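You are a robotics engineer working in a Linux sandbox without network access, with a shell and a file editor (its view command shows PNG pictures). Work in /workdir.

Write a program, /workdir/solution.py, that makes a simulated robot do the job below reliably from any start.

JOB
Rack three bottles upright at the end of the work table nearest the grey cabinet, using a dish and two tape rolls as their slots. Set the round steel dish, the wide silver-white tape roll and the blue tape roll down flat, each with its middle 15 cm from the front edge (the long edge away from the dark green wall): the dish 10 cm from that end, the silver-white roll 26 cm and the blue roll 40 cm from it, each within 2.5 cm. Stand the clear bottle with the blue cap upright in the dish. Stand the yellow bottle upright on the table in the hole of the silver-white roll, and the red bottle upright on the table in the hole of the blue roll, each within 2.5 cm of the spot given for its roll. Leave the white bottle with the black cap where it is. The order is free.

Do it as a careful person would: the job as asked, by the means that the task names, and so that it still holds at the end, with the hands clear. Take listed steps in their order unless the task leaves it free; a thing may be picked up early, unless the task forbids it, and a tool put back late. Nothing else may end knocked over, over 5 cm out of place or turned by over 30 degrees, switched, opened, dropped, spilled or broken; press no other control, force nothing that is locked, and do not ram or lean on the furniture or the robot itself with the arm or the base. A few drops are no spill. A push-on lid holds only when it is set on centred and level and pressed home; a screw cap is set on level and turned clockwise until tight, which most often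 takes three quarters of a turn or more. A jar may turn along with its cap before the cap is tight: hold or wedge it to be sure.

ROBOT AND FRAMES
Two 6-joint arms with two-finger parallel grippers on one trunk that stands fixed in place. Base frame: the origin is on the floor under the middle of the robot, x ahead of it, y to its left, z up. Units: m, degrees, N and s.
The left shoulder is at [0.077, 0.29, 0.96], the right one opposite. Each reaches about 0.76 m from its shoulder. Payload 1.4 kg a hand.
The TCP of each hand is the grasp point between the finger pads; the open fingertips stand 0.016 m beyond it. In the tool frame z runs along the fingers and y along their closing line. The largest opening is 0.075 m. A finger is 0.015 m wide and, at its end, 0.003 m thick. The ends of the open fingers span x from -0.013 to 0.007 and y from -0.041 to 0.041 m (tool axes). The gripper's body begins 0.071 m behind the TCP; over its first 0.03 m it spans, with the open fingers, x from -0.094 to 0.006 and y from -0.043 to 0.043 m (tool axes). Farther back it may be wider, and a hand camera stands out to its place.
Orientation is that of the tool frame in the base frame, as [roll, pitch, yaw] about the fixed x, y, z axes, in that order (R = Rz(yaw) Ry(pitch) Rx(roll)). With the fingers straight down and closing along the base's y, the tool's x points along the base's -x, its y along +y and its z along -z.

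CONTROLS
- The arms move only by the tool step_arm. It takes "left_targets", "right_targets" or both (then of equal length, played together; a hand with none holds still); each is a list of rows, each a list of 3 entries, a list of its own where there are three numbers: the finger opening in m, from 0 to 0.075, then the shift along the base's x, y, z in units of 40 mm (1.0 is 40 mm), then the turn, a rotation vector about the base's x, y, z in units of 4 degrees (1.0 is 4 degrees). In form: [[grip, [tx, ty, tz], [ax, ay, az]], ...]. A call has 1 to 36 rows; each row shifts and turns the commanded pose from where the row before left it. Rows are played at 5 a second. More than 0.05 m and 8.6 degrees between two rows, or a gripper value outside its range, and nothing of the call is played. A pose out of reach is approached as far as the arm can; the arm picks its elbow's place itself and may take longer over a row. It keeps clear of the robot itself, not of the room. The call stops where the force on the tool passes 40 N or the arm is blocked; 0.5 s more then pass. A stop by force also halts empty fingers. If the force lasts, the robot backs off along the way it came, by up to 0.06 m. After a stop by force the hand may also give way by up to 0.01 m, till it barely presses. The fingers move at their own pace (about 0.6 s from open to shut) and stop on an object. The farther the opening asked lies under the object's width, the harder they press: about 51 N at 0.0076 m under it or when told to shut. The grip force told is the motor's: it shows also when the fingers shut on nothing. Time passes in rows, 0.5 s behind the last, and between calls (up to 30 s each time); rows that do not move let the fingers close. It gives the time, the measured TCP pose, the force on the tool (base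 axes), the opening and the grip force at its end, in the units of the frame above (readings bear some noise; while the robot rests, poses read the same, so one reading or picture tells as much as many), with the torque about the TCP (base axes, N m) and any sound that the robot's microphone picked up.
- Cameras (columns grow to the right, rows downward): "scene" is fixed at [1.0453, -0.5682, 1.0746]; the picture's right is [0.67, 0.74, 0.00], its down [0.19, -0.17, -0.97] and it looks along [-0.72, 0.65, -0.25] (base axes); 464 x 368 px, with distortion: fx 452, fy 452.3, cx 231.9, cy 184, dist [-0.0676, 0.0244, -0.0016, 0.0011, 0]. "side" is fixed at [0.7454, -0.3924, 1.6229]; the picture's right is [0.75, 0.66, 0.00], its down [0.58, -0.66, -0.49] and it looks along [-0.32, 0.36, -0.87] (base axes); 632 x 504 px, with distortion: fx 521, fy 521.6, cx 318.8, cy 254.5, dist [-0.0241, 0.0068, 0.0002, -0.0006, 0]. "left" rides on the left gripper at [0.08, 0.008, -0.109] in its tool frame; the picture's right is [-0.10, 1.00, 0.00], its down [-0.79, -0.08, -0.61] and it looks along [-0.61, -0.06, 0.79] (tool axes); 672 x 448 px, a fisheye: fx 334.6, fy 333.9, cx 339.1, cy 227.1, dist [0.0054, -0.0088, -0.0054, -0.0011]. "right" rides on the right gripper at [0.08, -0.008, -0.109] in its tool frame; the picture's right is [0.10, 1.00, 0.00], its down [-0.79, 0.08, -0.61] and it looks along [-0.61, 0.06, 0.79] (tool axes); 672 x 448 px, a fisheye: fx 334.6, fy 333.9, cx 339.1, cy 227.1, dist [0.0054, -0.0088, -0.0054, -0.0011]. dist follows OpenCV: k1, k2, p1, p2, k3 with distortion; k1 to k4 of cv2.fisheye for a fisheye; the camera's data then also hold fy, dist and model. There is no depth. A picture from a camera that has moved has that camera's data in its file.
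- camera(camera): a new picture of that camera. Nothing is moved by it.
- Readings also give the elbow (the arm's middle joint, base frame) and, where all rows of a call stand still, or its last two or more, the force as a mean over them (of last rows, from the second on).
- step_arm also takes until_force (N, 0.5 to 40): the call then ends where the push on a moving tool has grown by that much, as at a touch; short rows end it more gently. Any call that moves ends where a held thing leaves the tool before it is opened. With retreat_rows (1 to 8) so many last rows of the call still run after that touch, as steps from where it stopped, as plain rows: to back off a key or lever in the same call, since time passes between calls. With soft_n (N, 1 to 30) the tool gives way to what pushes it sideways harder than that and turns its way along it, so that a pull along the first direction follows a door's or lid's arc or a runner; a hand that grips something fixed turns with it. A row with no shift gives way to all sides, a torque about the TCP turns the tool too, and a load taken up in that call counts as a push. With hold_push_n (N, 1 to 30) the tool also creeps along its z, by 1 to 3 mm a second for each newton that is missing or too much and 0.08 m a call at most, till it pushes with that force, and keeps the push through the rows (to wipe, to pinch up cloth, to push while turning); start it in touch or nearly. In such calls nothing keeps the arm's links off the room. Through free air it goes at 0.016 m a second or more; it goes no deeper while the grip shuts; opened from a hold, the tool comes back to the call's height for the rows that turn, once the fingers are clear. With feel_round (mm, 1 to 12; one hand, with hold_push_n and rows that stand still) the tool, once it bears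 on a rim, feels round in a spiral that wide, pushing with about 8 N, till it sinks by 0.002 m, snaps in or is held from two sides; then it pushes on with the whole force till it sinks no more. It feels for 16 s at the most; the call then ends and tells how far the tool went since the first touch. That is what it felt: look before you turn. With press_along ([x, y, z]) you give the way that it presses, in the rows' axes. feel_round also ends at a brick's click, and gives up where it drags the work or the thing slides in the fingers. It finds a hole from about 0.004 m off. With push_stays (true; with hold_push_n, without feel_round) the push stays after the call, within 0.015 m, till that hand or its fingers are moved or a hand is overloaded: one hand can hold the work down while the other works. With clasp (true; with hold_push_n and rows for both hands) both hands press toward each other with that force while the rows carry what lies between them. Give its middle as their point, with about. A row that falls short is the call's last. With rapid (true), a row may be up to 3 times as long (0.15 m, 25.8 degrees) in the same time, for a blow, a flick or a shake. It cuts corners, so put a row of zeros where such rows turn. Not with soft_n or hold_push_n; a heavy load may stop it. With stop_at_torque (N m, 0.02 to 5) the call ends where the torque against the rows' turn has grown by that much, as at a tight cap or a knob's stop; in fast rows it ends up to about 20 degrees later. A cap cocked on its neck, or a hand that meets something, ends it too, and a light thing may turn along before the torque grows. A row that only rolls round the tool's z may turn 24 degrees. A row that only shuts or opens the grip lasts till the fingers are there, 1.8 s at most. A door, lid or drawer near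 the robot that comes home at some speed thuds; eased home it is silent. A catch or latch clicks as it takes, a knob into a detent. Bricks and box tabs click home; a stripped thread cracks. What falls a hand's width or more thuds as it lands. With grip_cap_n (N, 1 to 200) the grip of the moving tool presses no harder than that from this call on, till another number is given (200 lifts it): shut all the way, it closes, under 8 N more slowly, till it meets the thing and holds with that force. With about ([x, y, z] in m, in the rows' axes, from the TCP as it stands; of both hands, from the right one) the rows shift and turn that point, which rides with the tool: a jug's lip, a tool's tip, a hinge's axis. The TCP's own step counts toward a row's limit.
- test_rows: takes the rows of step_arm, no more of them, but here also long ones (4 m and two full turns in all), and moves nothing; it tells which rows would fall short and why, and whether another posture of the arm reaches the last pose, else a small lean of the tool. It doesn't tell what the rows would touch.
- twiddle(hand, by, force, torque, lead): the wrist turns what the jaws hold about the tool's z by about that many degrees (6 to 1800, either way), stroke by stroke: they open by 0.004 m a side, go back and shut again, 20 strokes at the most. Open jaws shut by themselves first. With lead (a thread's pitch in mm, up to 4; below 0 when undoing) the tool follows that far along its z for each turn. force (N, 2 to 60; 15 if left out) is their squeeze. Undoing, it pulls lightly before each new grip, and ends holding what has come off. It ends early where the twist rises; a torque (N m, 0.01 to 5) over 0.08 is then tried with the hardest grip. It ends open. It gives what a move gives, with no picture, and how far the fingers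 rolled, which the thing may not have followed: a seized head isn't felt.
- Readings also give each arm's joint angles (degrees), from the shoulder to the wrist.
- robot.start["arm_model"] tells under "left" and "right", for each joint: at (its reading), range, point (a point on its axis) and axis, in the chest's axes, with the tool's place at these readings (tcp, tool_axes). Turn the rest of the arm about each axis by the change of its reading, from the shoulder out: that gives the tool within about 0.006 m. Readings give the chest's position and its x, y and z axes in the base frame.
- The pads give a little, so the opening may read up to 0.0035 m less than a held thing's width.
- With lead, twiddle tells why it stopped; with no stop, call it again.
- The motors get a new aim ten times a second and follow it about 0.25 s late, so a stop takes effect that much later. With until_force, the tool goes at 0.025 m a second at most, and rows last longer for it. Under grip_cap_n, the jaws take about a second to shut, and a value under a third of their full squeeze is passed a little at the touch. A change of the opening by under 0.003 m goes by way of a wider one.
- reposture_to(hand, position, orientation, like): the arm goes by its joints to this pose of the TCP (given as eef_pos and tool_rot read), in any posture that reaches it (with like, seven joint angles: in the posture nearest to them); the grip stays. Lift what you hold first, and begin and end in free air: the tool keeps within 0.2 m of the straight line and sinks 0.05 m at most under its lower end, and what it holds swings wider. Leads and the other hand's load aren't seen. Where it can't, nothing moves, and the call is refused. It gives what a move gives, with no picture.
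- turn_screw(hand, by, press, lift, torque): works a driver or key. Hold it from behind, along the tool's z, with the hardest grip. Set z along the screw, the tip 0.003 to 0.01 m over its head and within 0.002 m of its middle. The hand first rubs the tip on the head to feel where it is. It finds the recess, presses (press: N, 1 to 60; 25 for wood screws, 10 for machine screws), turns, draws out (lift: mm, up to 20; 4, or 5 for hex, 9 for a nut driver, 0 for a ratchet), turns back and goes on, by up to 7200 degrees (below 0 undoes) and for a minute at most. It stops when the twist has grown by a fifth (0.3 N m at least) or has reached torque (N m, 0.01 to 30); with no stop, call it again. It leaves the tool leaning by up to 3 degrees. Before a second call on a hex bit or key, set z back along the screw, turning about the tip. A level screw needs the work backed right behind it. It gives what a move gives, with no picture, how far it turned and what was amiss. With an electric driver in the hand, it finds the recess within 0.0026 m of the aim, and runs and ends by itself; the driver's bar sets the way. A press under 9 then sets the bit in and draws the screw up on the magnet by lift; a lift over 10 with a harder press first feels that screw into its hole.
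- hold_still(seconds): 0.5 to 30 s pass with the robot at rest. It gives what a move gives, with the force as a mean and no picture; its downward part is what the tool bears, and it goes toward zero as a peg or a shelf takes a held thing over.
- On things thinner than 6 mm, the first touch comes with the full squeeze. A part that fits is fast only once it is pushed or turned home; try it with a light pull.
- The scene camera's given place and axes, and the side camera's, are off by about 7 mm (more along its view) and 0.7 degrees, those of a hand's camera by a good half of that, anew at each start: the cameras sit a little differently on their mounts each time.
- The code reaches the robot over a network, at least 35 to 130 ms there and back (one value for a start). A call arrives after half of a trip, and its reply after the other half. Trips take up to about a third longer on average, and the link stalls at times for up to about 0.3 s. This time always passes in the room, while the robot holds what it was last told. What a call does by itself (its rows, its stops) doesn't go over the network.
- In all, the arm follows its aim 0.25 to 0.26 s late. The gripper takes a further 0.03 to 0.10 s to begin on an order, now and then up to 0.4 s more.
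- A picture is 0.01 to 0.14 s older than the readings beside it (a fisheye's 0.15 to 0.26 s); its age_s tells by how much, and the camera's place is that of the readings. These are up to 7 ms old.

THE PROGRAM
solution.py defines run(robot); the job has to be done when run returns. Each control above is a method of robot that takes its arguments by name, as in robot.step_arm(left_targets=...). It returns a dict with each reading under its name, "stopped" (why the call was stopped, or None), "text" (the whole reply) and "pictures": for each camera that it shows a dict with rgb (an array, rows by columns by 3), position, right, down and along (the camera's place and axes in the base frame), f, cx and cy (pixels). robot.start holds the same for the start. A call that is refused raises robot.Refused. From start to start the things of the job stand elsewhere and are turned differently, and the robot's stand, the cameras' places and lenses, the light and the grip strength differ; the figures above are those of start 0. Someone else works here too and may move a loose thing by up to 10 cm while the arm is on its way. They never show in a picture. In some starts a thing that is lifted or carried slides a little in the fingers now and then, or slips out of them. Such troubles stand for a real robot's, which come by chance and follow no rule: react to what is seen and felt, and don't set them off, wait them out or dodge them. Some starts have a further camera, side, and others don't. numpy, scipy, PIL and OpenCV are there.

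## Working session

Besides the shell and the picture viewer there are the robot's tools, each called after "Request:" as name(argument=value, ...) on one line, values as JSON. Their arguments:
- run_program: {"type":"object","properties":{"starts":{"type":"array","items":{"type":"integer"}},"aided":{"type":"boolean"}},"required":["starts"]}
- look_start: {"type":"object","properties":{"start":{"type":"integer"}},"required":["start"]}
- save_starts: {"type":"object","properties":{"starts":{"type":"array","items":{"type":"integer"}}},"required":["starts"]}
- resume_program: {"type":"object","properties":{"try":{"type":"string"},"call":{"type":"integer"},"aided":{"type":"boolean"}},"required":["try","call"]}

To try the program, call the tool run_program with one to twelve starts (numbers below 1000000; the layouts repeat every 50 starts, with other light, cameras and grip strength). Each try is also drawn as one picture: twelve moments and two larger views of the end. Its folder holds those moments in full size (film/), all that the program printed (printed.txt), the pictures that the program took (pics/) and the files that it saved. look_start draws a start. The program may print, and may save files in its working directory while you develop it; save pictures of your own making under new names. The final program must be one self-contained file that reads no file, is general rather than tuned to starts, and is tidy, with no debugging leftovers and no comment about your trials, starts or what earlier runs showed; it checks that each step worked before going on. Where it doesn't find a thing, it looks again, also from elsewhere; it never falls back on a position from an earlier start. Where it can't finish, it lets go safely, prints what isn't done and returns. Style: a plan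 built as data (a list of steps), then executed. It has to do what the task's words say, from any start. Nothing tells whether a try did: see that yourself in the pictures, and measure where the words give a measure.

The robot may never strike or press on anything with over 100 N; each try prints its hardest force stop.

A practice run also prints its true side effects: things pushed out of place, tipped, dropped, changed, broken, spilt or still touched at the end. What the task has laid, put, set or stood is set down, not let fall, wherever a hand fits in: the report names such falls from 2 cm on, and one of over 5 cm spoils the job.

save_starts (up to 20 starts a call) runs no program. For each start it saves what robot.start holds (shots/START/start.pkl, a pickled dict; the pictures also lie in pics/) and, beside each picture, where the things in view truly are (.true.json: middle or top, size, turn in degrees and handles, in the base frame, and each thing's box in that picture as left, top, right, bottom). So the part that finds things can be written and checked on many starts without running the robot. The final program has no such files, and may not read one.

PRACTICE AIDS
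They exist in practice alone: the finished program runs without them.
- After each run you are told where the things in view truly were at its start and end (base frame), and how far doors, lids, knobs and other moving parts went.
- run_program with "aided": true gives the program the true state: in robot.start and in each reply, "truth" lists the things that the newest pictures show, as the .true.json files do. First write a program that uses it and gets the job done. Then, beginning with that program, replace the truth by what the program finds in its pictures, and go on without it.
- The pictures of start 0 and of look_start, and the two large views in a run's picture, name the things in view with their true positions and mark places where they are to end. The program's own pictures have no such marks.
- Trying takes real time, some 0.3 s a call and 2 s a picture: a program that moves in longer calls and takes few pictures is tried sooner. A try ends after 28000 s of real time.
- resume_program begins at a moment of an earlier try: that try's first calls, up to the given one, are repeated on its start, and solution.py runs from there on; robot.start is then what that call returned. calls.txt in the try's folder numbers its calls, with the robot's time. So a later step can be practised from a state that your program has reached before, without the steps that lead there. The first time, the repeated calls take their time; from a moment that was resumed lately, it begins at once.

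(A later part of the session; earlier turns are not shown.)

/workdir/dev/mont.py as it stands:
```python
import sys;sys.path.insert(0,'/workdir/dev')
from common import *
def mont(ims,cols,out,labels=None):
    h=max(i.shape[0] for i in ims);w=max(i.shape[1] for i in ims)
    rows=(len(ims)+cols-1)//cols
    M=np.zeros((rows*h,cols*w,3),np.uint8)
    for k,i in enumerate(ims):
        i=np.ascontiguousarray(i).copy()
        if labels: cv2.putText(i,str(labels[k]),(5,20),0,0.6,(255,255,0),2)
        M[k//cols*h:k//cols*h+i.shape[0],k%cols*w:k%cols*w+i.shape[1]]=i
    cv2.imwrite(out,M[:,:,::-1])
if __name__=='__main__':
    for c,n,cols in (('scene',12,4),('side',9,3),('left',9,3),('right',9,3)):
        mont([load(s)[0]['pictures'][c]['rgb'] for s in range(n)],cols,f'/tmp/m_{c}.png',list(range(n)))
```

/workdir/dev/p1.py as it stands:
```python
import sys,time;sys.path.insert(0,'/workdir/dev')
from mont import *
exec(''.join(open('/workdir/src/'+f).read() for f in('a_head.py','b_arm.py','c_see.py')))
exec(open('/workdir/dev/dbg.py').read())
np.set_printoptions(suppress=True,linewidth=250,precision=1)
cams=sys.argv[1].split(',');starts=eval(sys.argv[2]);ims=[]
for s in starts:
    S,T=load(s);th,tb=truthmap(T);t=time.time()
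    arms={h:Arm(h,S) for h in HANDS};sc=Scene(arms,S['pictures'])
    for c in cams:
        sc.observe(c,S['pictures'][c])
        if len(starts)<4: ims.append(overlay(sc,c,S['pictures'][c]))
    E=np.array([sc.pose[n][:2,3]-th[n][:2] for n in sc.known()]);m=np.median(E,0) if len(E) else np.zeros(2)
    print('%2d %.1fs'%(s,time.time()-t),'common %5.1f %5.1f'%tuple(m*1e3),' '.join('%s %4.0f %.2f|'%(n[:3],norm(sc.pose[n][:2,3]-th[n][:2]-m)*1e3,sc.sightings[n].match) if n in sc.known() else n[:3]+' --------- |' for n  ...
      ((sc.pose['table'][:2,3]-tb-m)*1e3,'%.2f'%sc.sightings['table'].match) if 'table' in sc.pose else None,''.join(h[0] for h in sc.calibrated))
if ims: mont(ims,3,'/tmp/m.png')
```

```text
14 2.1s common  -4.5  -7.3 blu    1 0.97| yel    1 0.79| red    2 0.70| cle    1 0.90| whi    1 0.71| sil    1 0.96| dis    1 0.90| None 
15 2.1s common  -0.9 -10.7 blu    1 0.90| yel --------- | red    4 0.66| cle    5 0.89| whi    3 0.80| sil    0 0.93| dis    2 0.93| None 
16 2.1s common   7.8  -1.6 blu    2 0.84| yel    5 0.72| red    5 0.69| cle    3 0.95| whi    1 0.75| sil    0 0.95| dis    2 0.79| None 
17 2.1s common  -4.5  -3.6 blu    1 0.91| yel    5 0.74| red    8 0.71| cle    5 0.88| whi    2 0.69| sil    1 0.97| dis    1 0.91| None 
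18 2.1s common -17.3  -9.4 blu    1 0.91| yel    2 0.87| red    1 0.68| cle    1 0.98| whi    4 0.79| sil    2 0.97| dis    1 0.86| None 
19 2.2s common -11.5   2.3 blu    1 0.93| yel    5 0.76| red    3 0.75| cle    1 0.70| whi    1 0.72| sil    1 0.99| dis    0 0.91| None 
20 2.2s common   5.4  -6.6 blu    1 0.92| yel    4 0.72| red    6 0.74| cle    3 0.87| whi    1 0.68| sil    2 0.98| dis    1 0.86| None 
21 2.1s common  -4.7   5.5 blu    2 0.91| yel    1 0.72| red    6 0.69| cle    3 0.93| whi    5 0.73| sil    3 0.94| dis    1 0.79| None 
22 2.1s common  -2.0   3.6 blu    1 0.84| yel    1 0.80| red    1 0.72| cle    1 0.89| whi    1 0.74| sil    1 0.99| dis    0 0.90| None 
23 2.0s common -13.3 -12.5 blu    1 0.79| yel    1 0.86| red    1 0.64| cle    4 0.97| whi    2 0.80| sil    2 0.96| dis    3 0.70| None 
24 2.1s common   3.7   4.2 blu    1 0.88| yel    6 0.85| red    5 0.84| cle    2 0.71| whi    1 0.81| sil    0 0.95| dis    0 0.90| None 
25 2.1s common   7.5   7.1 blu    3 0.91| yel    8 0.71| red    7 0.81| cle    7 0.75| whi    5 0.76| sil    3 0.97| dis    0 0.88| None 
26 2.1s common   0.3   4.0 blu    1 0.88| yel    4 0.76| red    2 0.78| cle    1 0.85| whi    3 0.79| sil    0 0.93| dis    1 0.84| None 
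27 2.1s common -20.1 -14.8 blu    1 0.87| yel    6 0.64| red    2 0.51| cle    7 0.81| whi    2 0.75| sil    0 0.99| dis    2 0.91| None 
28 2.1s common  10.0  -7.5 blu    2 0.85| yel    1 0.88| red    1 0.73| cle    5 0.83| whi    3 0.82| sil    0 0.96| dis    2 0.92| None 
29 2.0s common  -4.7   4.4 blu    3 0.89| yel    3 0.86| red    4 0.70| cle    3 0.75| whi    9 0.71| sil    1 0.92| dis    4 0.83| None 
30 1.9s common  31.0  19.9 blu    5 0.84| yel    6 0.85| red    7 0.79| cle   10 0.95| whi   10 0.73| sil    0 0.97| dis    9 0.69| None 
31 2.0s common  -2.9   4.7 blu    1 0.88| yel    1 0.69| red    4 0.69| cle    2 0.79| whi    0 0.74| sil    0 0.99| dis    1 0.96| None 
32 2.0s common   4.0  -0.5 blu    5 0.88| yel    2 0.79| red    1 0.63| cle    3 0.94| whi   11 0.67| sil    6 0.95| dis    0 0.89| None 
33 2.0s common  -0.7 -14.5 blu    0 0.57| yel    3 0.85| red    1 0.77| cle    1 0.94| whi    4 0.84| sil    1 0.98| dis    0 0.82| None 
34 2.1s common   6.3  -8.4 blu    2 0.85| yel    5 0.79| red    3 0.72| cle    8 0.56| whi    6 0.73| sil    0 0.96| dis    3 0.88| None 
35 2.0s common   3.4 -20.2 blu    3 0.92| yel    4 0.65| red    2 0.78| cle    8 0.92| whi    3 0.72| sil    1 0.95| dis    4 0.86| None 
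```

```bash
cd /workdir; export OMP_NUM_THREADS=1 OPENBLAS_NUM_THREADS=1; (python3 dev/p1.py left,right "range(36)" > /tmp/o2 2>&1 &) ; python3 dev/p1.py scene,left,right "range(36)"; sleep 5; awk 'NR%3==1' /tmp/o2
```

```text
 0 3.5s common  -2.1  -1.2 blu    0 0.68| yel    4 0.00| red    1 0.77| cle    2 1.00| whi    2 0.82| sil    0 0.96| dis    0 0.84| (array([-0.6, -2. ]), '0.85') lr
 1 3.5s common   4.4   1.6 blu    1 0.00| yel    2 0.89| red    1 0.79| cle    4 0.00| whi    2 0.83| sil    1 0.97| dis    2 0.86| (array([-5.9, -4.1]), '0.87') lr
 2 3.3s common   0.0  -1.4 blu    1 0.81| yel    2 0.94| red    0 0.86| cle    2 0.97| whi    2 0.80| sil    1 0.97| dis    1 0.86| (array([ 7. , -2.8]), '0.85') lr
 3 3.7s common   6.5   5.0 blu    2 0.96| yel    2 0.88| red    1 0.90| cle    5 0.92| whi    4 0.81| sil    2 0.88| dis    2 0.87| (array([-8.4, -2.8]), '0.87') lr
 4 4.7s common  -6.3  -3.7 blu    1 0.26| yel   11 0.59| red    0 0.71| cle    3 0.47| whi    1 0.40| sil    1 0.65| dis    0 0.43| (array([-11.5,  -2.4]), '0.51') lr
 5 3.1s common  -1.5  -2.0 blu    1 0.00| yel    1 0.67| red    0 0.69| cle    2 1.00| whi    2 0.84| sil    2 0.99| dis    1 0.88| (array([-2.9, -2.2]), '0.84') lr
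 6 3.2s common  -0.7  -0.4 blu    1 0.95| yel    1 0.91| red    0 0.81| cle    2 0.93| whi    2 0.82| sil    1 0.98| dis    1 0.86| (array([ 5.1, -2.6]), '0.83') lr
 7 3.5s common  -7.1  -4.5 blu    1 0.00| yel    2 0.79| red    1 0.73| cle    3 0.00| whi    2 1.00| sil    1 0.97| dis    1 0.94| (array([-5.2, -3.1]), '0.83') lr
 8 3.7s common   6.6  -4.3 blu    2 0.89| yel    1 0.86| red    0 0.85| cle    3 0.92| whi    4 0.86| sil    2 0.90| dis    2 0.91| (array([8.8, 0.9]), '0.71') lr
 9 3.1s common   0.6  -0.8 blu    1 0.00| yel    1 0.86| red    1 0.61| cle    2 0.00| whi    2 0.87| sil    2 0.99| dis    1 0.93| (array([-4.1, -0.5]), '0.88') r
10 3.2s common  -6.6  -3.3 blu    0 0.00| yel    0 0.63| red    1 0.71| cle    0 0.92| whi    1 0.80| sil    1 0.99| dis    0 0.91| (array([ 0.4, -1. ]), '0.84') lr
11 3.5s common   1.7  -0.8 blu    2 1.00| yel    2 0.39| red    0 0.72| cle    2 1.00| whi    2 1.00| sil    2 0.96| dis    2 0.82| (array([7.5, 0.2]), '0.88') lr
12 2.7s common  -3.1  -1.4 blu    0 0.97| yel    1 0.90| red    0 0.86| cle    1 0.97| whi    1 0.81| sil    0 0.92| dis    0 0.84| (array([-1.3, -1.2]), '0.90') lr
13 3.2s common  -1.9  -5.0 blu    3 0.77| yel    1 0.88| red    1 0.80| cle    4 0.99| whi    3 0.86| sil    2 0.96| dis    1 0.93| (array([ 8.3, -0.3]), '0.88') lr
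14 3.8s common  10.8  -3.1 blu    1 0.83| yel    2 0.79| red    1 0.66| cle    3 1.00| whi    1 1.00| sil    1 0.97| dis    1 0.77| (array([ 5.4, -1.4]), '0.88') lr
15 3.4s common   2.8  -4.1 blu    0 0.00| yel    1 0.63| red    1 0.82| cle    2 1.00| whi    2 0.86| sil    1 0.96| dis    1 0.94| (array([-2.2, -2.4]), '0.88') lr
16 3.3s common -10.8  -2.3 blu    1 1.00| yel    2 1.00| red    0 0.69| cle    2 0.95| whi    2 0.58| sil    1 0.93| dis    1 0.76| (array([-8.1, -1.1]), '0.72') lr
17 3.9s common   8.2  -1.8 blu    1 0.00| yel    0 0.78| red    0 0.71| cle    1 1.00| whi    0 1.00| sil    1 0.98| dis    1 0.98| (array([ 3.4, -4. ]), '0.92') lr
18 3.2s common  -5.1  -2.1 blu    1 0.90| yel    1 0.88| red    0 0.78| cle    2 0.96| whi    1 0.80| sil    0 0.95| dis    1 0.89| (array([ 2. , -2.8]), '0.87') lr
19 3.2s common  -0.3  -3.2 blu    2 0.00| yel    2 0.77| red    1 0.77| cle    3 1.00| whi    2 0.81| sil    2 0.95| dis    0 0.95| (array([ 5.1, -2.5]), '0.89') lr
20 3.1s common  -2.4  -5.2 blu    1 0.00| yel    1 0.86| red    0 0.82| cle    2 0.00| whi    1 0.83| sil    1 0.97| dis    1 0.91| (array([-7.8, -2.2]), '0.43') lr
21 3.1s common   1.7   0.1 blu    2 0.81| yel    2 0.85| red    1 0.68| cle    2 0.00| whi    2 0.00| sil    1 0.98| dis    1 0.93| (array([ 6.3, -0.8]), '0.86') lr
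22 3.5s common  -7.5   0.9 blu    2 0.92| yel    1 0.76| red    0 0.78| cle    2 0.95| whi    2 0.72| sil    1 0.94| dis    1 1.00| (array([-4.1, -2. ]), '0.90') lr
23 3.1s common  -2.1   3.0 blu    0 0.00| yel    1 0.67| red    1 0.80| cle    2 0.00| whi    0 0.83| sil    1 0.99| dis    1 0.92| (array([-1.5, -4.2]), '0.87') lr
24 3.4s common  -3.9  -1.0 blu    2 0.99| yel    1 0.84| red    0 0.84| cle    2 0.97| whi    3 0.80| sil    1 0.97| dis    1 0.91| (array([-4.5, -1.8]), '0.91') lr
25 3.4s common   2.2   0.7 blu    1 0.00| yel    0 0.75| red    0 0.70| cle    0 0.00| whi    1 0.86| sil    1 0.99| dis    1 0.95| (array([ 0.7, -1.7]), '0.89') lr
26 3.1s common  -3.7   0.2 blu    2 0.79| yel    1 0.58| red    1 0.76| cle    3 0.91| whi    2 1.00| sil    1 0.94| dis    1 0.85| (array([-5. , -2.2]), '0.89') lr
27 3.4s common  -1.7  -6.9 blu    2 0.00| yel    2 0.66| red    1 0.77| cle    4 1.00| whi    2 1.00| sil    2 0.98| dis    1 0.96| (array([ 7. , -1.6]), '0.90') lr
28 4.0s common  -0.2   0.3 blu    4 0.73| yel    2 0.00| red --------- | cle    2 0.14| whi    9 0.57| sil    7 0.48| dis    2 0.56| (array([-2.3, -0. ]), '0.62') lr
29 2.9s common  -5.1   2.6 blu    0 0.00| yel    1 0.91| red    1 0.83| cle    2 0.93| whi    2 0.84| sil    1 0.97| dis    1 0.90| (array([-3.6, -2.7]), '0.85') lr
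30 3.7s common   2.5   1.4 blu    1 0.96| yel    2 0.82| red    1 0.87| cle    2 0.96| whi    2 0.84| sil    1 0.89| dis    1 0.90| (array([ 5.6, -0.7]), '0.77') lr
31 3.6s common  -2.2   1.0 blu --------- | yel    1 0.60| red    1 0.63| cle    2 0.97| whi    1 0.97| sil    1 0.95| dis    2 0.84| (array([-2.9, -2.7]), '0.83') lr
32 2.9s common   1.5   3.7 blu    1 0.98| yel    1 0.87| red    0 0.83| cle    2 0.97| whi    2 0.78| sil    1 0.91| dis    1 0.90| (array([-2. , -1.6]), '0.73') lr
33 3.3s common   9.4  -5.6 blu    3 0.00| yel    2 0.65| red    0 0.79| cle    3 1.00| whi    3 0.85| sil    1 1.00| dis    1 0.93| (array([ 6.5, -3.1]), '0.89') lr
34 3.4s common   2.6   2.6 blu    3 0.96| yel    3 0.83| red    1 0.82| cle    7 0.96| whi    5 0.74| sil    3 0.87| dis    2 0.90| (array([-11.8,  -3.6]), '0.90') lr
35 3.3s common  -0.6  -1.5 blu    2 0.00| yel    1 0.68| red    0 0.80| cle    3 0.95| whi    3 0.88| sil    1 0.97| dis    1 0.83| (array([-6.1, -0.9]), '0.90') lr
```

```bash
cd /workdir; export OMP_NUM_THREADS=1 OPENBLAS_NUM_THREADS=1; cut -c1-175 /tmp/o2 | grep -E "\-\-\-\-|None| [0-9][0-9][0-9] " | head -20; python3 dev/p1.py scene,left,right "[4,28,31]"
```

```text
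 0 4.2s common  -4.6  -0.3 blu    2 0.57| yel --------- | red    2 0.74| cle --------- | whi    6 0.81| sil    1 0.79| dis --------- | (array([  -6.9, -288.9]), '0.28') lr
 5 3.5s common  -0.3  -0.3 blu    1 0.00| yel    3 0.67| red    1 0.71| cle    5 1.00| whi    3 0.86| sil    2 0.99| dis --------- | (array([-7.8, -4.2]), '0.91') lr
 7 3.6s common  -5.6  -3.7 blu    1 0.00| yel    3 0.79| red    1 0.73| cle    4 0.00| whi    2 1.00| sil    1 0.97| dis --------- | (array([-6.3, -2.7]), '0.85') lr
 9 4.4s common   0.8   1.1 blu    4 0.00| yel    7 0.86| red    3 0.62| cle   11 0.00| whi    4 0.87| sil    3 0.99| dis --------- | (array([-10.9,   2.9]), '0.26') r
13 4.2s common  -4.4  -5.6 blu --------- | yel    2 0.88| red    1 0.80| cle    7 0.99| whi    7 0.86| sil    3 0.97| dis    3 0.93| (array([14.1,  0.6]), '0.88') lr
14 4.7s common  13.3  -2.0 blu    2 0.83| yel    1 0.79| red    1 0.66| cle    2 1.00| whi --------- | sil    2 0.97| dis    1 0.79| (array([ 5.8, -0.1]), '0.88') lr
16 4.8s common -11.7  -2.7 blu    1 1.00| yel    1 1.00| red    0 0.71| cle    2 0.95| whi --------- | sil    1 0.93| dis --------- | (array([5.6, 0.3]), '0.35') lr
17 4.1s common  12.8  -2.5 blu --------- | yel    1 0.77| red    0 0.71| cle    3 1.00| whi    4 1.00| sil    2 0.98| dis --------- | (array([ 9.8, -1.6]), '0.80') lr
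18 4.8s common  -4.4  -1.3 blu    2 0.90| yel    1 0.88| red    0 0.80| cle    3 0.96| whi --------- | sil    1 0.97| dis --------- | (array([-5.2, -3.6]), '0.25') lr
19 3.8s common  -3.4  -6.8 blu    5 0.00| yel    7 0.76| red    2 0.80| cle   13 1.00| whi    7 0.83| sil    3 0.95| dis --------- | (array([ 8.8, -5.8]), '0.16') lr
20 4.8s common  -5.7  -6.8 blu   17 0.04| yel    5 0.72| red    4 0.81| cle    4 0.00| whi --------- | sil    6 0.97| dis    4 0.93| (array([ 2.9, -6.9]), '0.89') lr
21 5.0s common   5.3   1.4 blu   15 0.16| yel    8 0.00| red    6 0.67| cle    8 0.00| whi --------- | sil    6 0.98| dis    7 0.91| (array([2.3, 7.1]), '0.89') lr
22 4.1s common  -3.9   0.8 blu    5 0.94| yel    5 0.76| red    2 0.77| cle    9 0.94| whi    6 0.75| sil    2 0.94| dis --------- | (array([-14.8,  -1.8]), '0.37') lr
25 4.3s common  -7.8  -5.1 blu    9 0.00| yel   10 0.73| red    1 0.69| cle   11 0.00| whi    6 0.91| sil    4 0.99| dis    2 0.94| None lr
26 4.0s common  -5.0  -0.6 blu    2 0.80| yel    1 0.57| red    1 0.76| cle    3 1.00| whi --------- | sil    2 0.95| dis    1 0.86| (array([-5.8, -2.4]), '0.90') lr
27 4.3s common   1.0  -4.9 blu    5 0.00| yel    2 0.71| red    0 0.77| cle    4 1.00| whi --------- | sil    3 0.98| dis --------- | (array([ 9.4, -1.1]), '0.91') lr
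28 5.3s common  -2.6   1.7 blu    5 0.74| yel    3 0.00| red --------- | cle    0 0.24| whi   11 0.58| sil    7 0.53| dis --------- | (array([2.2, 0.1]), '0.63') lr
31 3.9s common  -2.0   0.2 blu --------- | yel   10 0.54| red    2 0.66| cle    2 0.97| whi    3 0.97| sil    3 0.96| dis    2 0.83| (array([-5.7, -4. ]), '0.83') lr
34 4.5s common   8.9  -0.3 blu --------- | yel    3 0.33| red    3 0.82| cle    7 0.87| whi    2 0.72| sil    2 0.86| dis    2 0.90| (array([-11.9,   4.3]), '0.91') lr
 4 5.0s common  -6.3  -3.7 blu    1 0.26| yel   11 0.59| red    0 0.71| cle    3 0.47| whi    1 0.40| sil    1 0.65| dis    0 0.43| (array([-11.5,  -2.4]), '0.51') lr
28 4.4s common  -0.2   0.3 blu    4 0.73| yel    2 0.00| red --------- | cle    2 0.14| whi    9 0.57| sil    7 0.48| dis    2 0.56| (array([-2.3, -0. ]), '0.62') lr
31 4.1s common  -2.2   1.0 blu --------- | yel    1 0.60| red    1 0.63| cle    2 0.97| whi    1 0.97| sil    1 0.95| dis    2 0.84| (array([-2.9, -2.7]), '0.83') lrgrep: warning: stray \ before -
grep: warning: stray \ before -
grep: warning: stray \ before -
```

View /tmp/m.png

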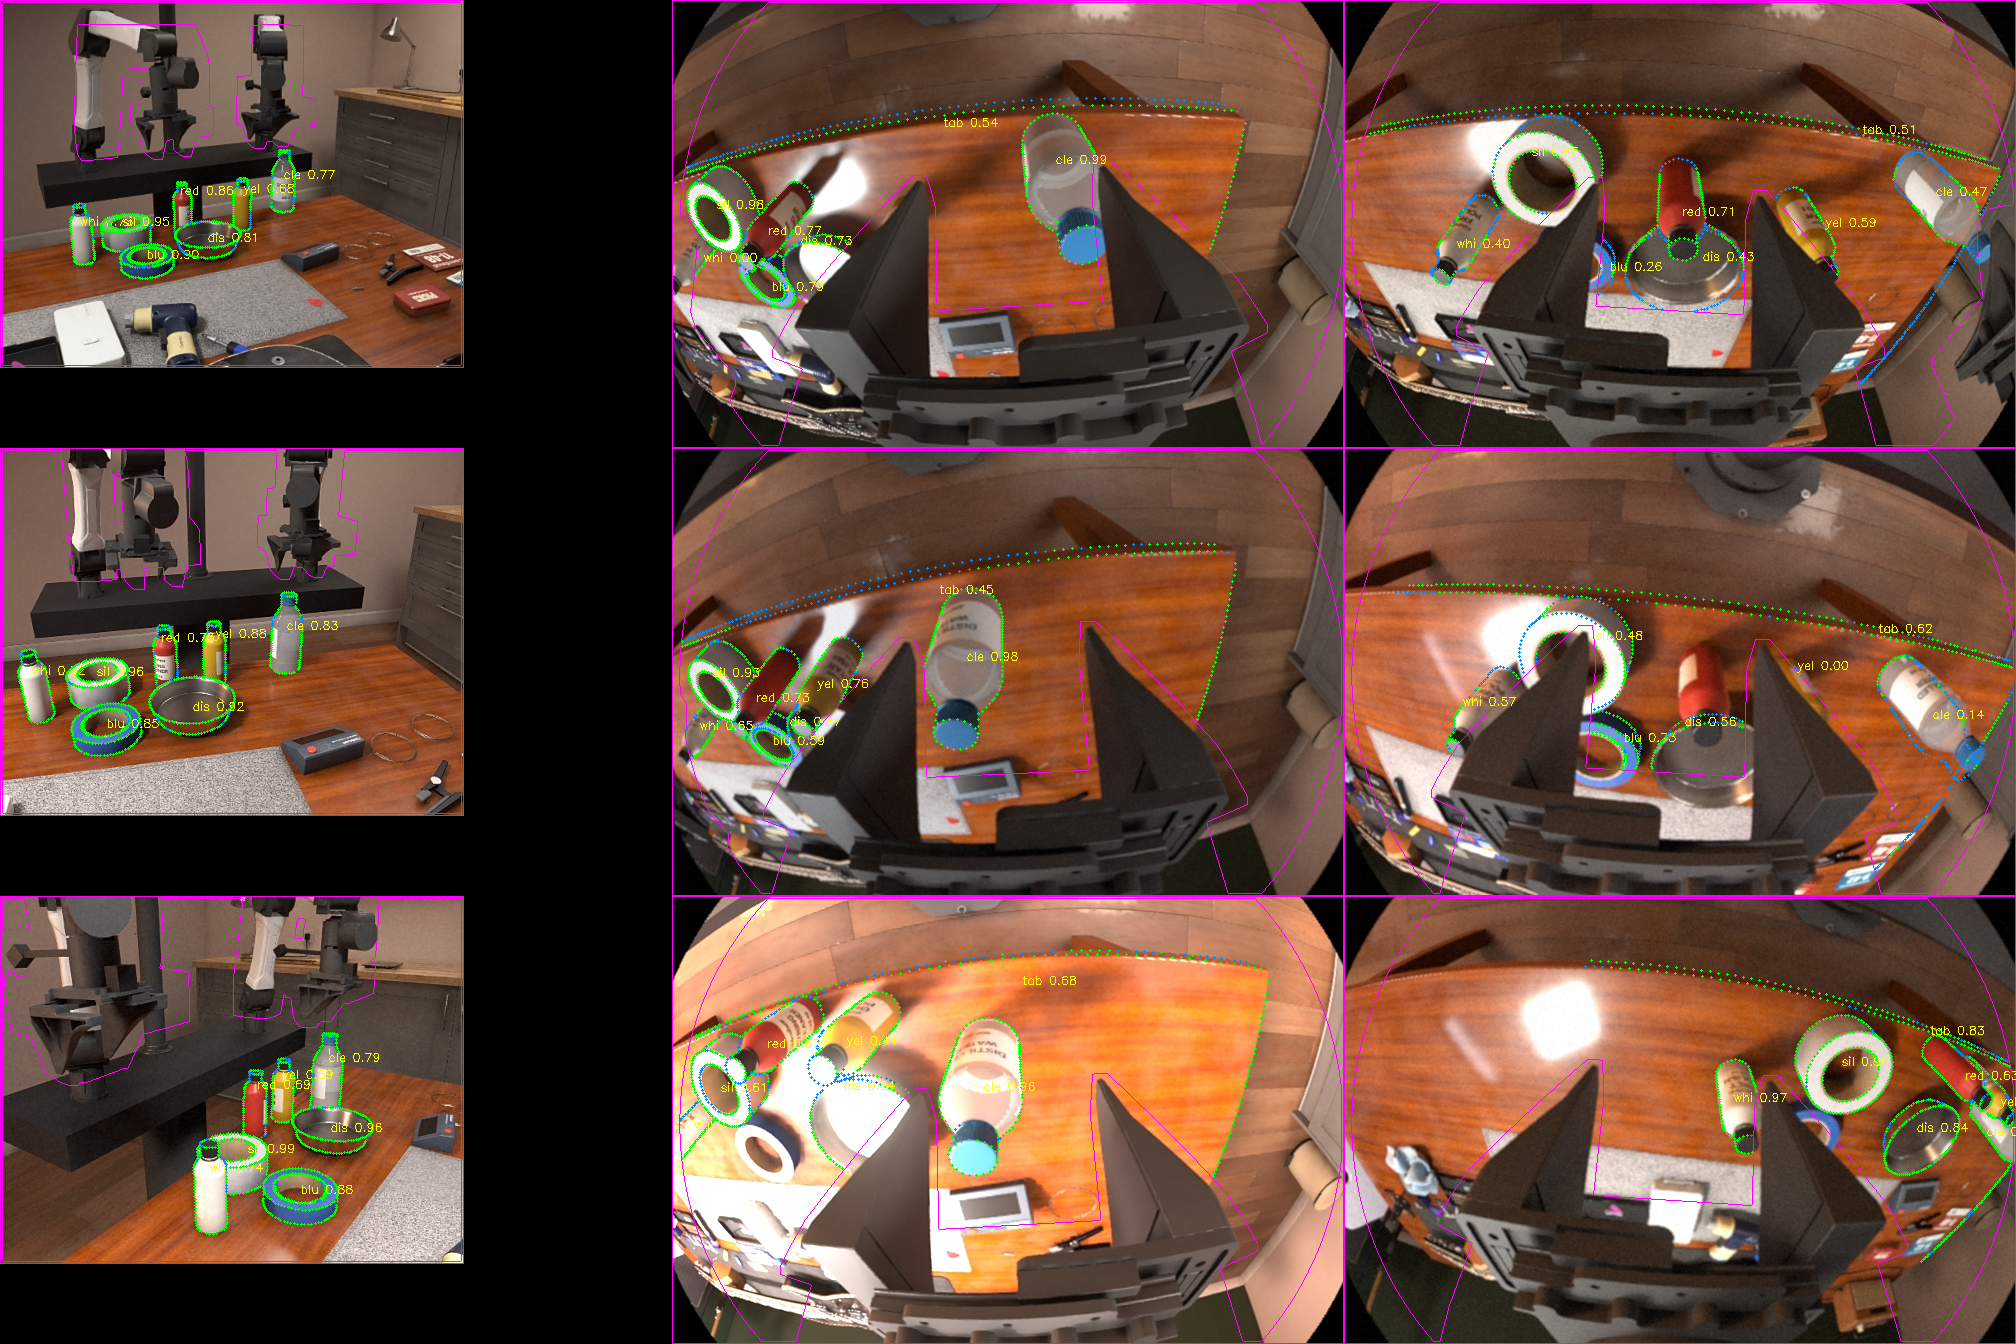

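```bash
cd /workdir; ls; ls src dev runs; wc -l src/*; cat src/a_head.py
```

```text
dev
pics
runs
shots
solution.py
src
start0
dev:
cam0.py
common.py
core.py
dbg.py
mont.py
mounts.pkl
p1.py
poses.pkl
t1.py
t2.py
t3.py
t4.py
t5.py
t6.py

runs:
003_start1

src:
a_head.py
b_arm.py
c_see.py
  248 src/a_head.py
   68 src/b_arm.py
  524 src/c_see.py
  840 total
"""Rack three bottles in a dish and two tape rolls at the cabinet end of the work table.

Seeing:   outlines of the things, the table and the fingers are fitted to every picture; one
          Kalman filter holds their places together with the errors of cameras and joints.
Planning: the job is a list of Steps (thing, hand, spot), ordered for reach and clearance.
Doing:    every stage of a step is checked by eye or by feel; after a surprise the hand is
          made safe, the table is surveyed and the rest of the list is planned again.
"""
import itertools
from collections import namedtuple

import cv2
import numpy as np
from numpy.linalg import inv, norm
from scipy.spatial.transform import Rotation

DEG = np.pi / 180
X, Y, Z = np.eye(3)
FINGERS_DOWN = np.diag([-1.0, 1.0, -1.0])
HANDS = ("left", "right")

TABLE_HEIGHT = 0.76
TABLE_BOARD = 0.03
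FROM_FRONT = 0.15
FROM_END = {"dish": 0.10, "silver roll": 0.26, "blue roll": 0.40}
SLOT_OF = {"clear bottle": "dish", "yellow bottle": "silver roll", "red bottle": "blue roll"}
JOB = (*FROM_END, *SLOT_OF)


class Upset(Exception):
    """Something is not as the running step expects it."""


# ---------------------------------------------------------------- geometry

def unit(v):
    return v / (norm(v, axis=-1, keepdims=True) + 1e-12)


def ramp(value, zero, one):
    return np.clip((value - zero) / (one - zero), 0, 1)


def xyz(x, y, z):
    return np.stack(np.broadcast_arrays(x, y, z), -1).astype(float)


def turn(vector):
    """Rotation matrices of rotation vectors."""
    vector = np.array(vector, float)
    return Rotation.from_rotvec(vector.reshape(-1, 3)).as_matrix().reshape(vector.shape + (3,))


def turn_between(a, b):
    """Rotation vectors, in base axes, that take poses a to poses b."""
    return Rotation.from_matrix(b[..., :3, :3] @ np.swapaxes(a[..., :3, :3], -1, -2)).as_rotvec()


def frame(axes, origin):
    axes, origin = np.asarray(axes, float), np.asarray(origin, float)
    pose = np.zeros(np.broadcast_shapes(axes.shape[:-2], origin.shape[:-1]) + (4, 4))
    pose[..., :3, :3], pose[..., :3, 3], pose[..., 3, 3] = axes, origin, 1
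    return pose


def shift(vector):
    return frame(np.eye(3), vector)


def swing(vector, pivot):
    """The motion that turns by a rotation vector about a point."""
    return frame(turn(vector), pivot) @ shift(-np.asarray(pivot))


def frame_of_axes(axes, origin):
    return frame(Rotation.from_matrix(np.transpose(axes)).as_matrix(), origin)


def rotate(pose, vectors):
    return vectors @ np.swapaxes(pose[..., :3, :3], -1, -2)


def carry(pose, points):
    return rotate(pose, points) + pose[..., None, :3, 3]


def local(pose, point):
    """A point in the frames of poses."""
    return np.einsum("...ji,...j->...i", pose[..., :3, :3], point - pose[..., :3, 3])


def apart(a, b):
    """Level distance between the origins of two poses."""
    return norm(a[..., :2, 3] - b[..., :2, 3], axis=-1)


def circle(count):
    angle = np.arange(count) * 2 * np.pi / count
    return xyz(np.cos(angle), np.sin(angle), 0)


def along_line(corners, spacing):
    """Points on a polyline and its direction at each."""
    points, directions = [], []
    for a, b in zip(np.array(corners, float), np.array(corners, float)[1:]):
        count = max(2, int(norm(b - a) / spacing))
        points += [a + (b - a) * (k + 0.5) / count for k in range(count)]
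        directions += [unit(b - a)] * count
    return np.array(points), np.array(directions)


# ---------------------------------------------------------------- what the things look like

GREY, DARK, BLUE, YELLOW, RED = range(5)
SPACING = 0.005


class Shape:
    """A solid of revolution that stands on its origin.

    profile: (radius, height) up its outside; rings: radii of further edges on its top;
    paint: (radius, height, rise of the normal in degrees, colour) of bands on its surface;
    hole, floor: radius and height of the hollow that takes a bottle.
    """

    def __init__(self, profile, paint, rings=(), hole=0.0, floor=0.0):
        self.profile = np.array(profile)
        self.radius, self.height = self.profile.max(0)
        self.hole, self.floor = hole, floor
        steps = np.diff(self.profile, axis=0)
        normals = np.vstack([[0, -1], unit(steps[:, ::-1] * [1, -1]), [0, 1]])
        corners = [(r, z, a, b) for (r, z), a, b in zip(profile, normals, normals[1:]) if b[1] > a[1]]
        corners += [(r, self.height, normals[-1], normals[-1]) for r in rings]
        self.rim, self.rim_way, self.below, self.above = np.swapaxes(
            [(r * e + z * Z, np.cross(Z, e), a[0] * e + a[1] * Z, b[0] * e + b[1] * Z)
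             for r, z, a, b in corners for e in circle(max(20, int(2 * np.pi * r / SPACING)))], 0, 1)
        self.flank = np.array(
            [(*point, *way, side) for a, b in zip(profile, profile[1:]) if b[1] - a[1] > SPACING
             for point, way in zip(*along_line([a, b], SPACING)) for side in (-1, 1)]).T
        self.spots = np.array([r * e + z * Z for r, z, _, _ in paint for e in circle(20)])
        self.facing = np.array([np.cos(a * DEG) * e + np.sin(a * DEG) * Z
                                for _, _, a, _ in paint for e in circle(20)])
        self.colours = np.repeat([band[3] for band in paint], 20)
        self.shell = np.array([self.radius_at(z) * e + z * Z for e in circle(20 if hole else 8)
                               for z in np.linspace(0, self.height, 2 if hole else 5)])

    def radius_at(self, height):
        return np.interp(height, self.profile[:, 1], self.profile[:, 0])

    def outline(self, eye):
        """Edge points, their directions and whether they show, for eyes in the shape's frame."""
        sight = eye[..., None, :] - self.rim
        below, above = (sight * self.below).sum(-1) > 0, (sight * self.above).sum(-1) > 0
        rim_shows = np.where(self.rim[:, 2] >= self.height, below | above, below ^ above)
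        r, z, dr, dz, side = self.flank
        cosine = (r + dr / dz * (eye[..., 2:] - z)) / (np.hypot(eye[..., :1], eye[..., 1:2]) + 1e-9)
        angle = np.arctan2(eye[..., 1:2], eye[..., :1]) + side * np.arccos(cosine.clip(-1, 1))
        c, s = np.cos(angle), np.sin(angle)
        return (np.concatenate([self.rim + 0 * sight, xyz(r * c, r * s, z)], -2),
                np.concatenate([self.rim_way + 0 * sight, xyz(dr * c, dr * s, dz)], -2),
                np.concatenate([rim_shows, abs(cosine) < 1], -1))

    def spots_show(self, eye):
        return (unit(eye[..., None, :] - self.spots) * self.facing).sum(-1) > 0.25

    def hides(self, points, eye, margin):
        """Whether the shape, grown by margin, lies between the eye and each point."""
        sight = eye - points
        nearest = ((self.height / 2 * Z - points) * sight).sum(-1) / (sight * sight).sum(-1)
        miss = norm(points + nearest.clip(0, 1)[..., None] * sight - self.height / 2 * Z, axis=-1)
        hidden = miss < np.hypot(self.radius, self.height / 2) + 0.005
        points, sight = points[hidden], sight[hidden]
        levels = np.linspace(self.profile[0, 1], self.height + max(margin, 0), 20)
        part = (levels - points[:, 2:]) / (sight[:, 2:] + 1e-9)
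        reach = np.hypot(points[:, :1] + part * sight[:, :1], points[:, 1:2] + part * sight[:, 1:2])
        inside = (reach < self.radius_at(levels) + margin) & (reach >= self.hole - margin) & (part > 0.01)
        hidden[hidden] = inside.any(-1)
        return hidden

    def distance(self, points):
        """Rough distance of points from the shape, below zero inside it."""
        r, z = np.hypot(points[..., 0], points[..., 1]), points[..., 2]
        if self.hole:
            blocks = [(np.maximum(r - self.radius, self.hole - r), z - self.height)]
        else:
            blocks = [(r - radius, np.maximum(z - top, -z)) for radius, top in self.profile[[3, 4, -1]]]
        return np.min([np.where((a > 0) & (b > 0), np.hypot(a, b), np.maximum(a, b)) for a, b in blocks], 0)


def small_bottle(colour):
    profile = [(0.019, 0), (0.022, 0.003), (0.022, 0.094), (0.0212, 0.099), (0.018, 0.105),
               (0.012, 0.111), (0.012, 0.131)]
    paint = [(0.022, 0.012, 0, colour), (0.022, 0.083, 0, colour), (0.022, 0.091, 0, colour),
             (0.0195, 0.102, 30, colour), (0.012, 0.122, 0, DARK)]
    return Shape(profile, paint)


SHAPES = {
    "blue roll": Shape([(0.0562, 0), (0.0562, 0.0247)], rings=(0.038, 0.041), hole=0.038,
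                       paint=[(0.046, 0.0247, 90, BLUE), (0.052, 0.0247, 90, BLUE), (0.0562, 0.014, 0, BLUE)]),
    "yellow bottle": small_bottle(YELLOW),
    "red bottle": small_bottle(RED),
    "clear bottle": Shape([(0.0285, 0), (0.032, 0.004), (0.032, 0.108), (0.0302, 0.116), (0.0222, 0.132),
                           (0.0132, 0.148), (0.015, 0.152), (0.015, 0.171)],
                          paint=[(0.032, 0.04, 0, GREY), (0.032, 0.08, 0, GREY), (0.026, 0.124, 28, GREY),
                                 (0.015, 0.163, 0, BLUE), (0.009, 0.171, 90, BLUE)]),
    "white bottle": small_bottle(GREY),
    "silver roll": Shape([(0.0577, 0), (0.0577, 0.048)], rings=(0.0378,), hole=0.038,
                         paint=[(0.046, 0.048, 90, GREY), (0.053, 0.048, 90, GREY)]),
    "dish": Shape([(0.0635, 0.011), (0.0752, 0.041)], hole=0.064, floor=0.014,
                  paint=[(0.035, 0.041, 90, GREY), (0.06, 0.041, 90, GREY)]),
}

# Edges of the table in its own frame: origin at the corner, x across it, y off the cabinet end.
FRONT_EDGE = along_line([(0, -0.01, -0.001), (0, -1.0, -0.001)], 0.01)
FRONT_UNDERSIDE = along_line([(0, -0.01, -TABLE_BOARD), (0, -1.0, -TABLE_BOARD)], 0.01)
END_EDGE = along_line([(0.01, 0, -0.001), (0.7, 0, -0.001)], 0.008)

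# A finger in the tool frame, y counted from its pad: the edges that its camera sees, and its hull.
FINGER_EDGES = (
    [(0.007, 0.0036, 0.0084), (0.007, 0.0072, -0.012), (0.007, 0.0138, -0.0283),
     (0.007, 0.0211, -0.0456), (0.007, 0.0239, -0.0537)],
    [(-0.0147, 0.0007, 0.0074), (-0.0202, 0.0007, 0.0002), (-0.0396, 0.0007, -0.0303)],
    [(0.0067, 0.0008, 0.0149), (0.0067, 0.0014, 0.0149), (0.0067, 0.002, 0.0149)])
FINGER_HULL = np.array(
    [(0.007, 0, 0.016), (0.007, 0.003, 0.016), (-0.011, 0, 0.016), (-0.011, 0.003, 0.016),
     (0.007, 0.025, -0.054), (-0.058, 0, -0.054), (0.007, 0, -0.072), (0.007, 0.027, -0.072)])
PALM_HULL = np.array(list(itertools.product((-0.094, 0.008), (-0.05, 0.05), (-0.06, -0.13))))


def beside_pad(points, gap, side):
    return (np.array(points) + gap / 2 * Y) * [1, side, 1]


def gripper_balls(gap):
    """Balls (x, y, z, radius in the tool frame) that cover fingers, palm, camera and wrist."""
    finger = np.array(
        [(0.003, 0.001, 0.012, 0.004), (-0.008, 0.001, 0.012, 0.004), (0.002, 0.002, -0.001, 0.005),
         (-0.015, 0.002, -0.001, 0.005), (0, 0.004, -0.016, 0.007), (-0.022, 0.004, -0.016, 0.007),
         (-0.002, 0.008, -0.032, 0.01), (-0.03, 0.008, -0.032, 0.01), (-0.004, 0.013, -0.048, 0.012)]
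        + [(x, 0.013, -0.06, 0.014) for x in (-0.004, -0.024, -0.044, -0.064, -0.084)])
    rest = [(x, y, -0.072, 0.016) for x in (-0.008, -0.044, -0.08) for y in (-0.036, -0.012, 0.012, 0.036)]
    rest += [(0.088, 0, -0.12, 0.024), (0.055, 0, -0.12, 0.012), (0.03, 0, -0.12, 0.012),
             (0.005, 0, -0.12, 0.012), (-0.048, 0, -0.11, 0.04), (-0.044, 0, -0.19, 0.075)]
    fingers = [np.c_[beside_pad(finger[:, :3], gap, side), finger[:, 3]] for side in (-1, 1)]
    return np.vstack(fingers + [rest])
```

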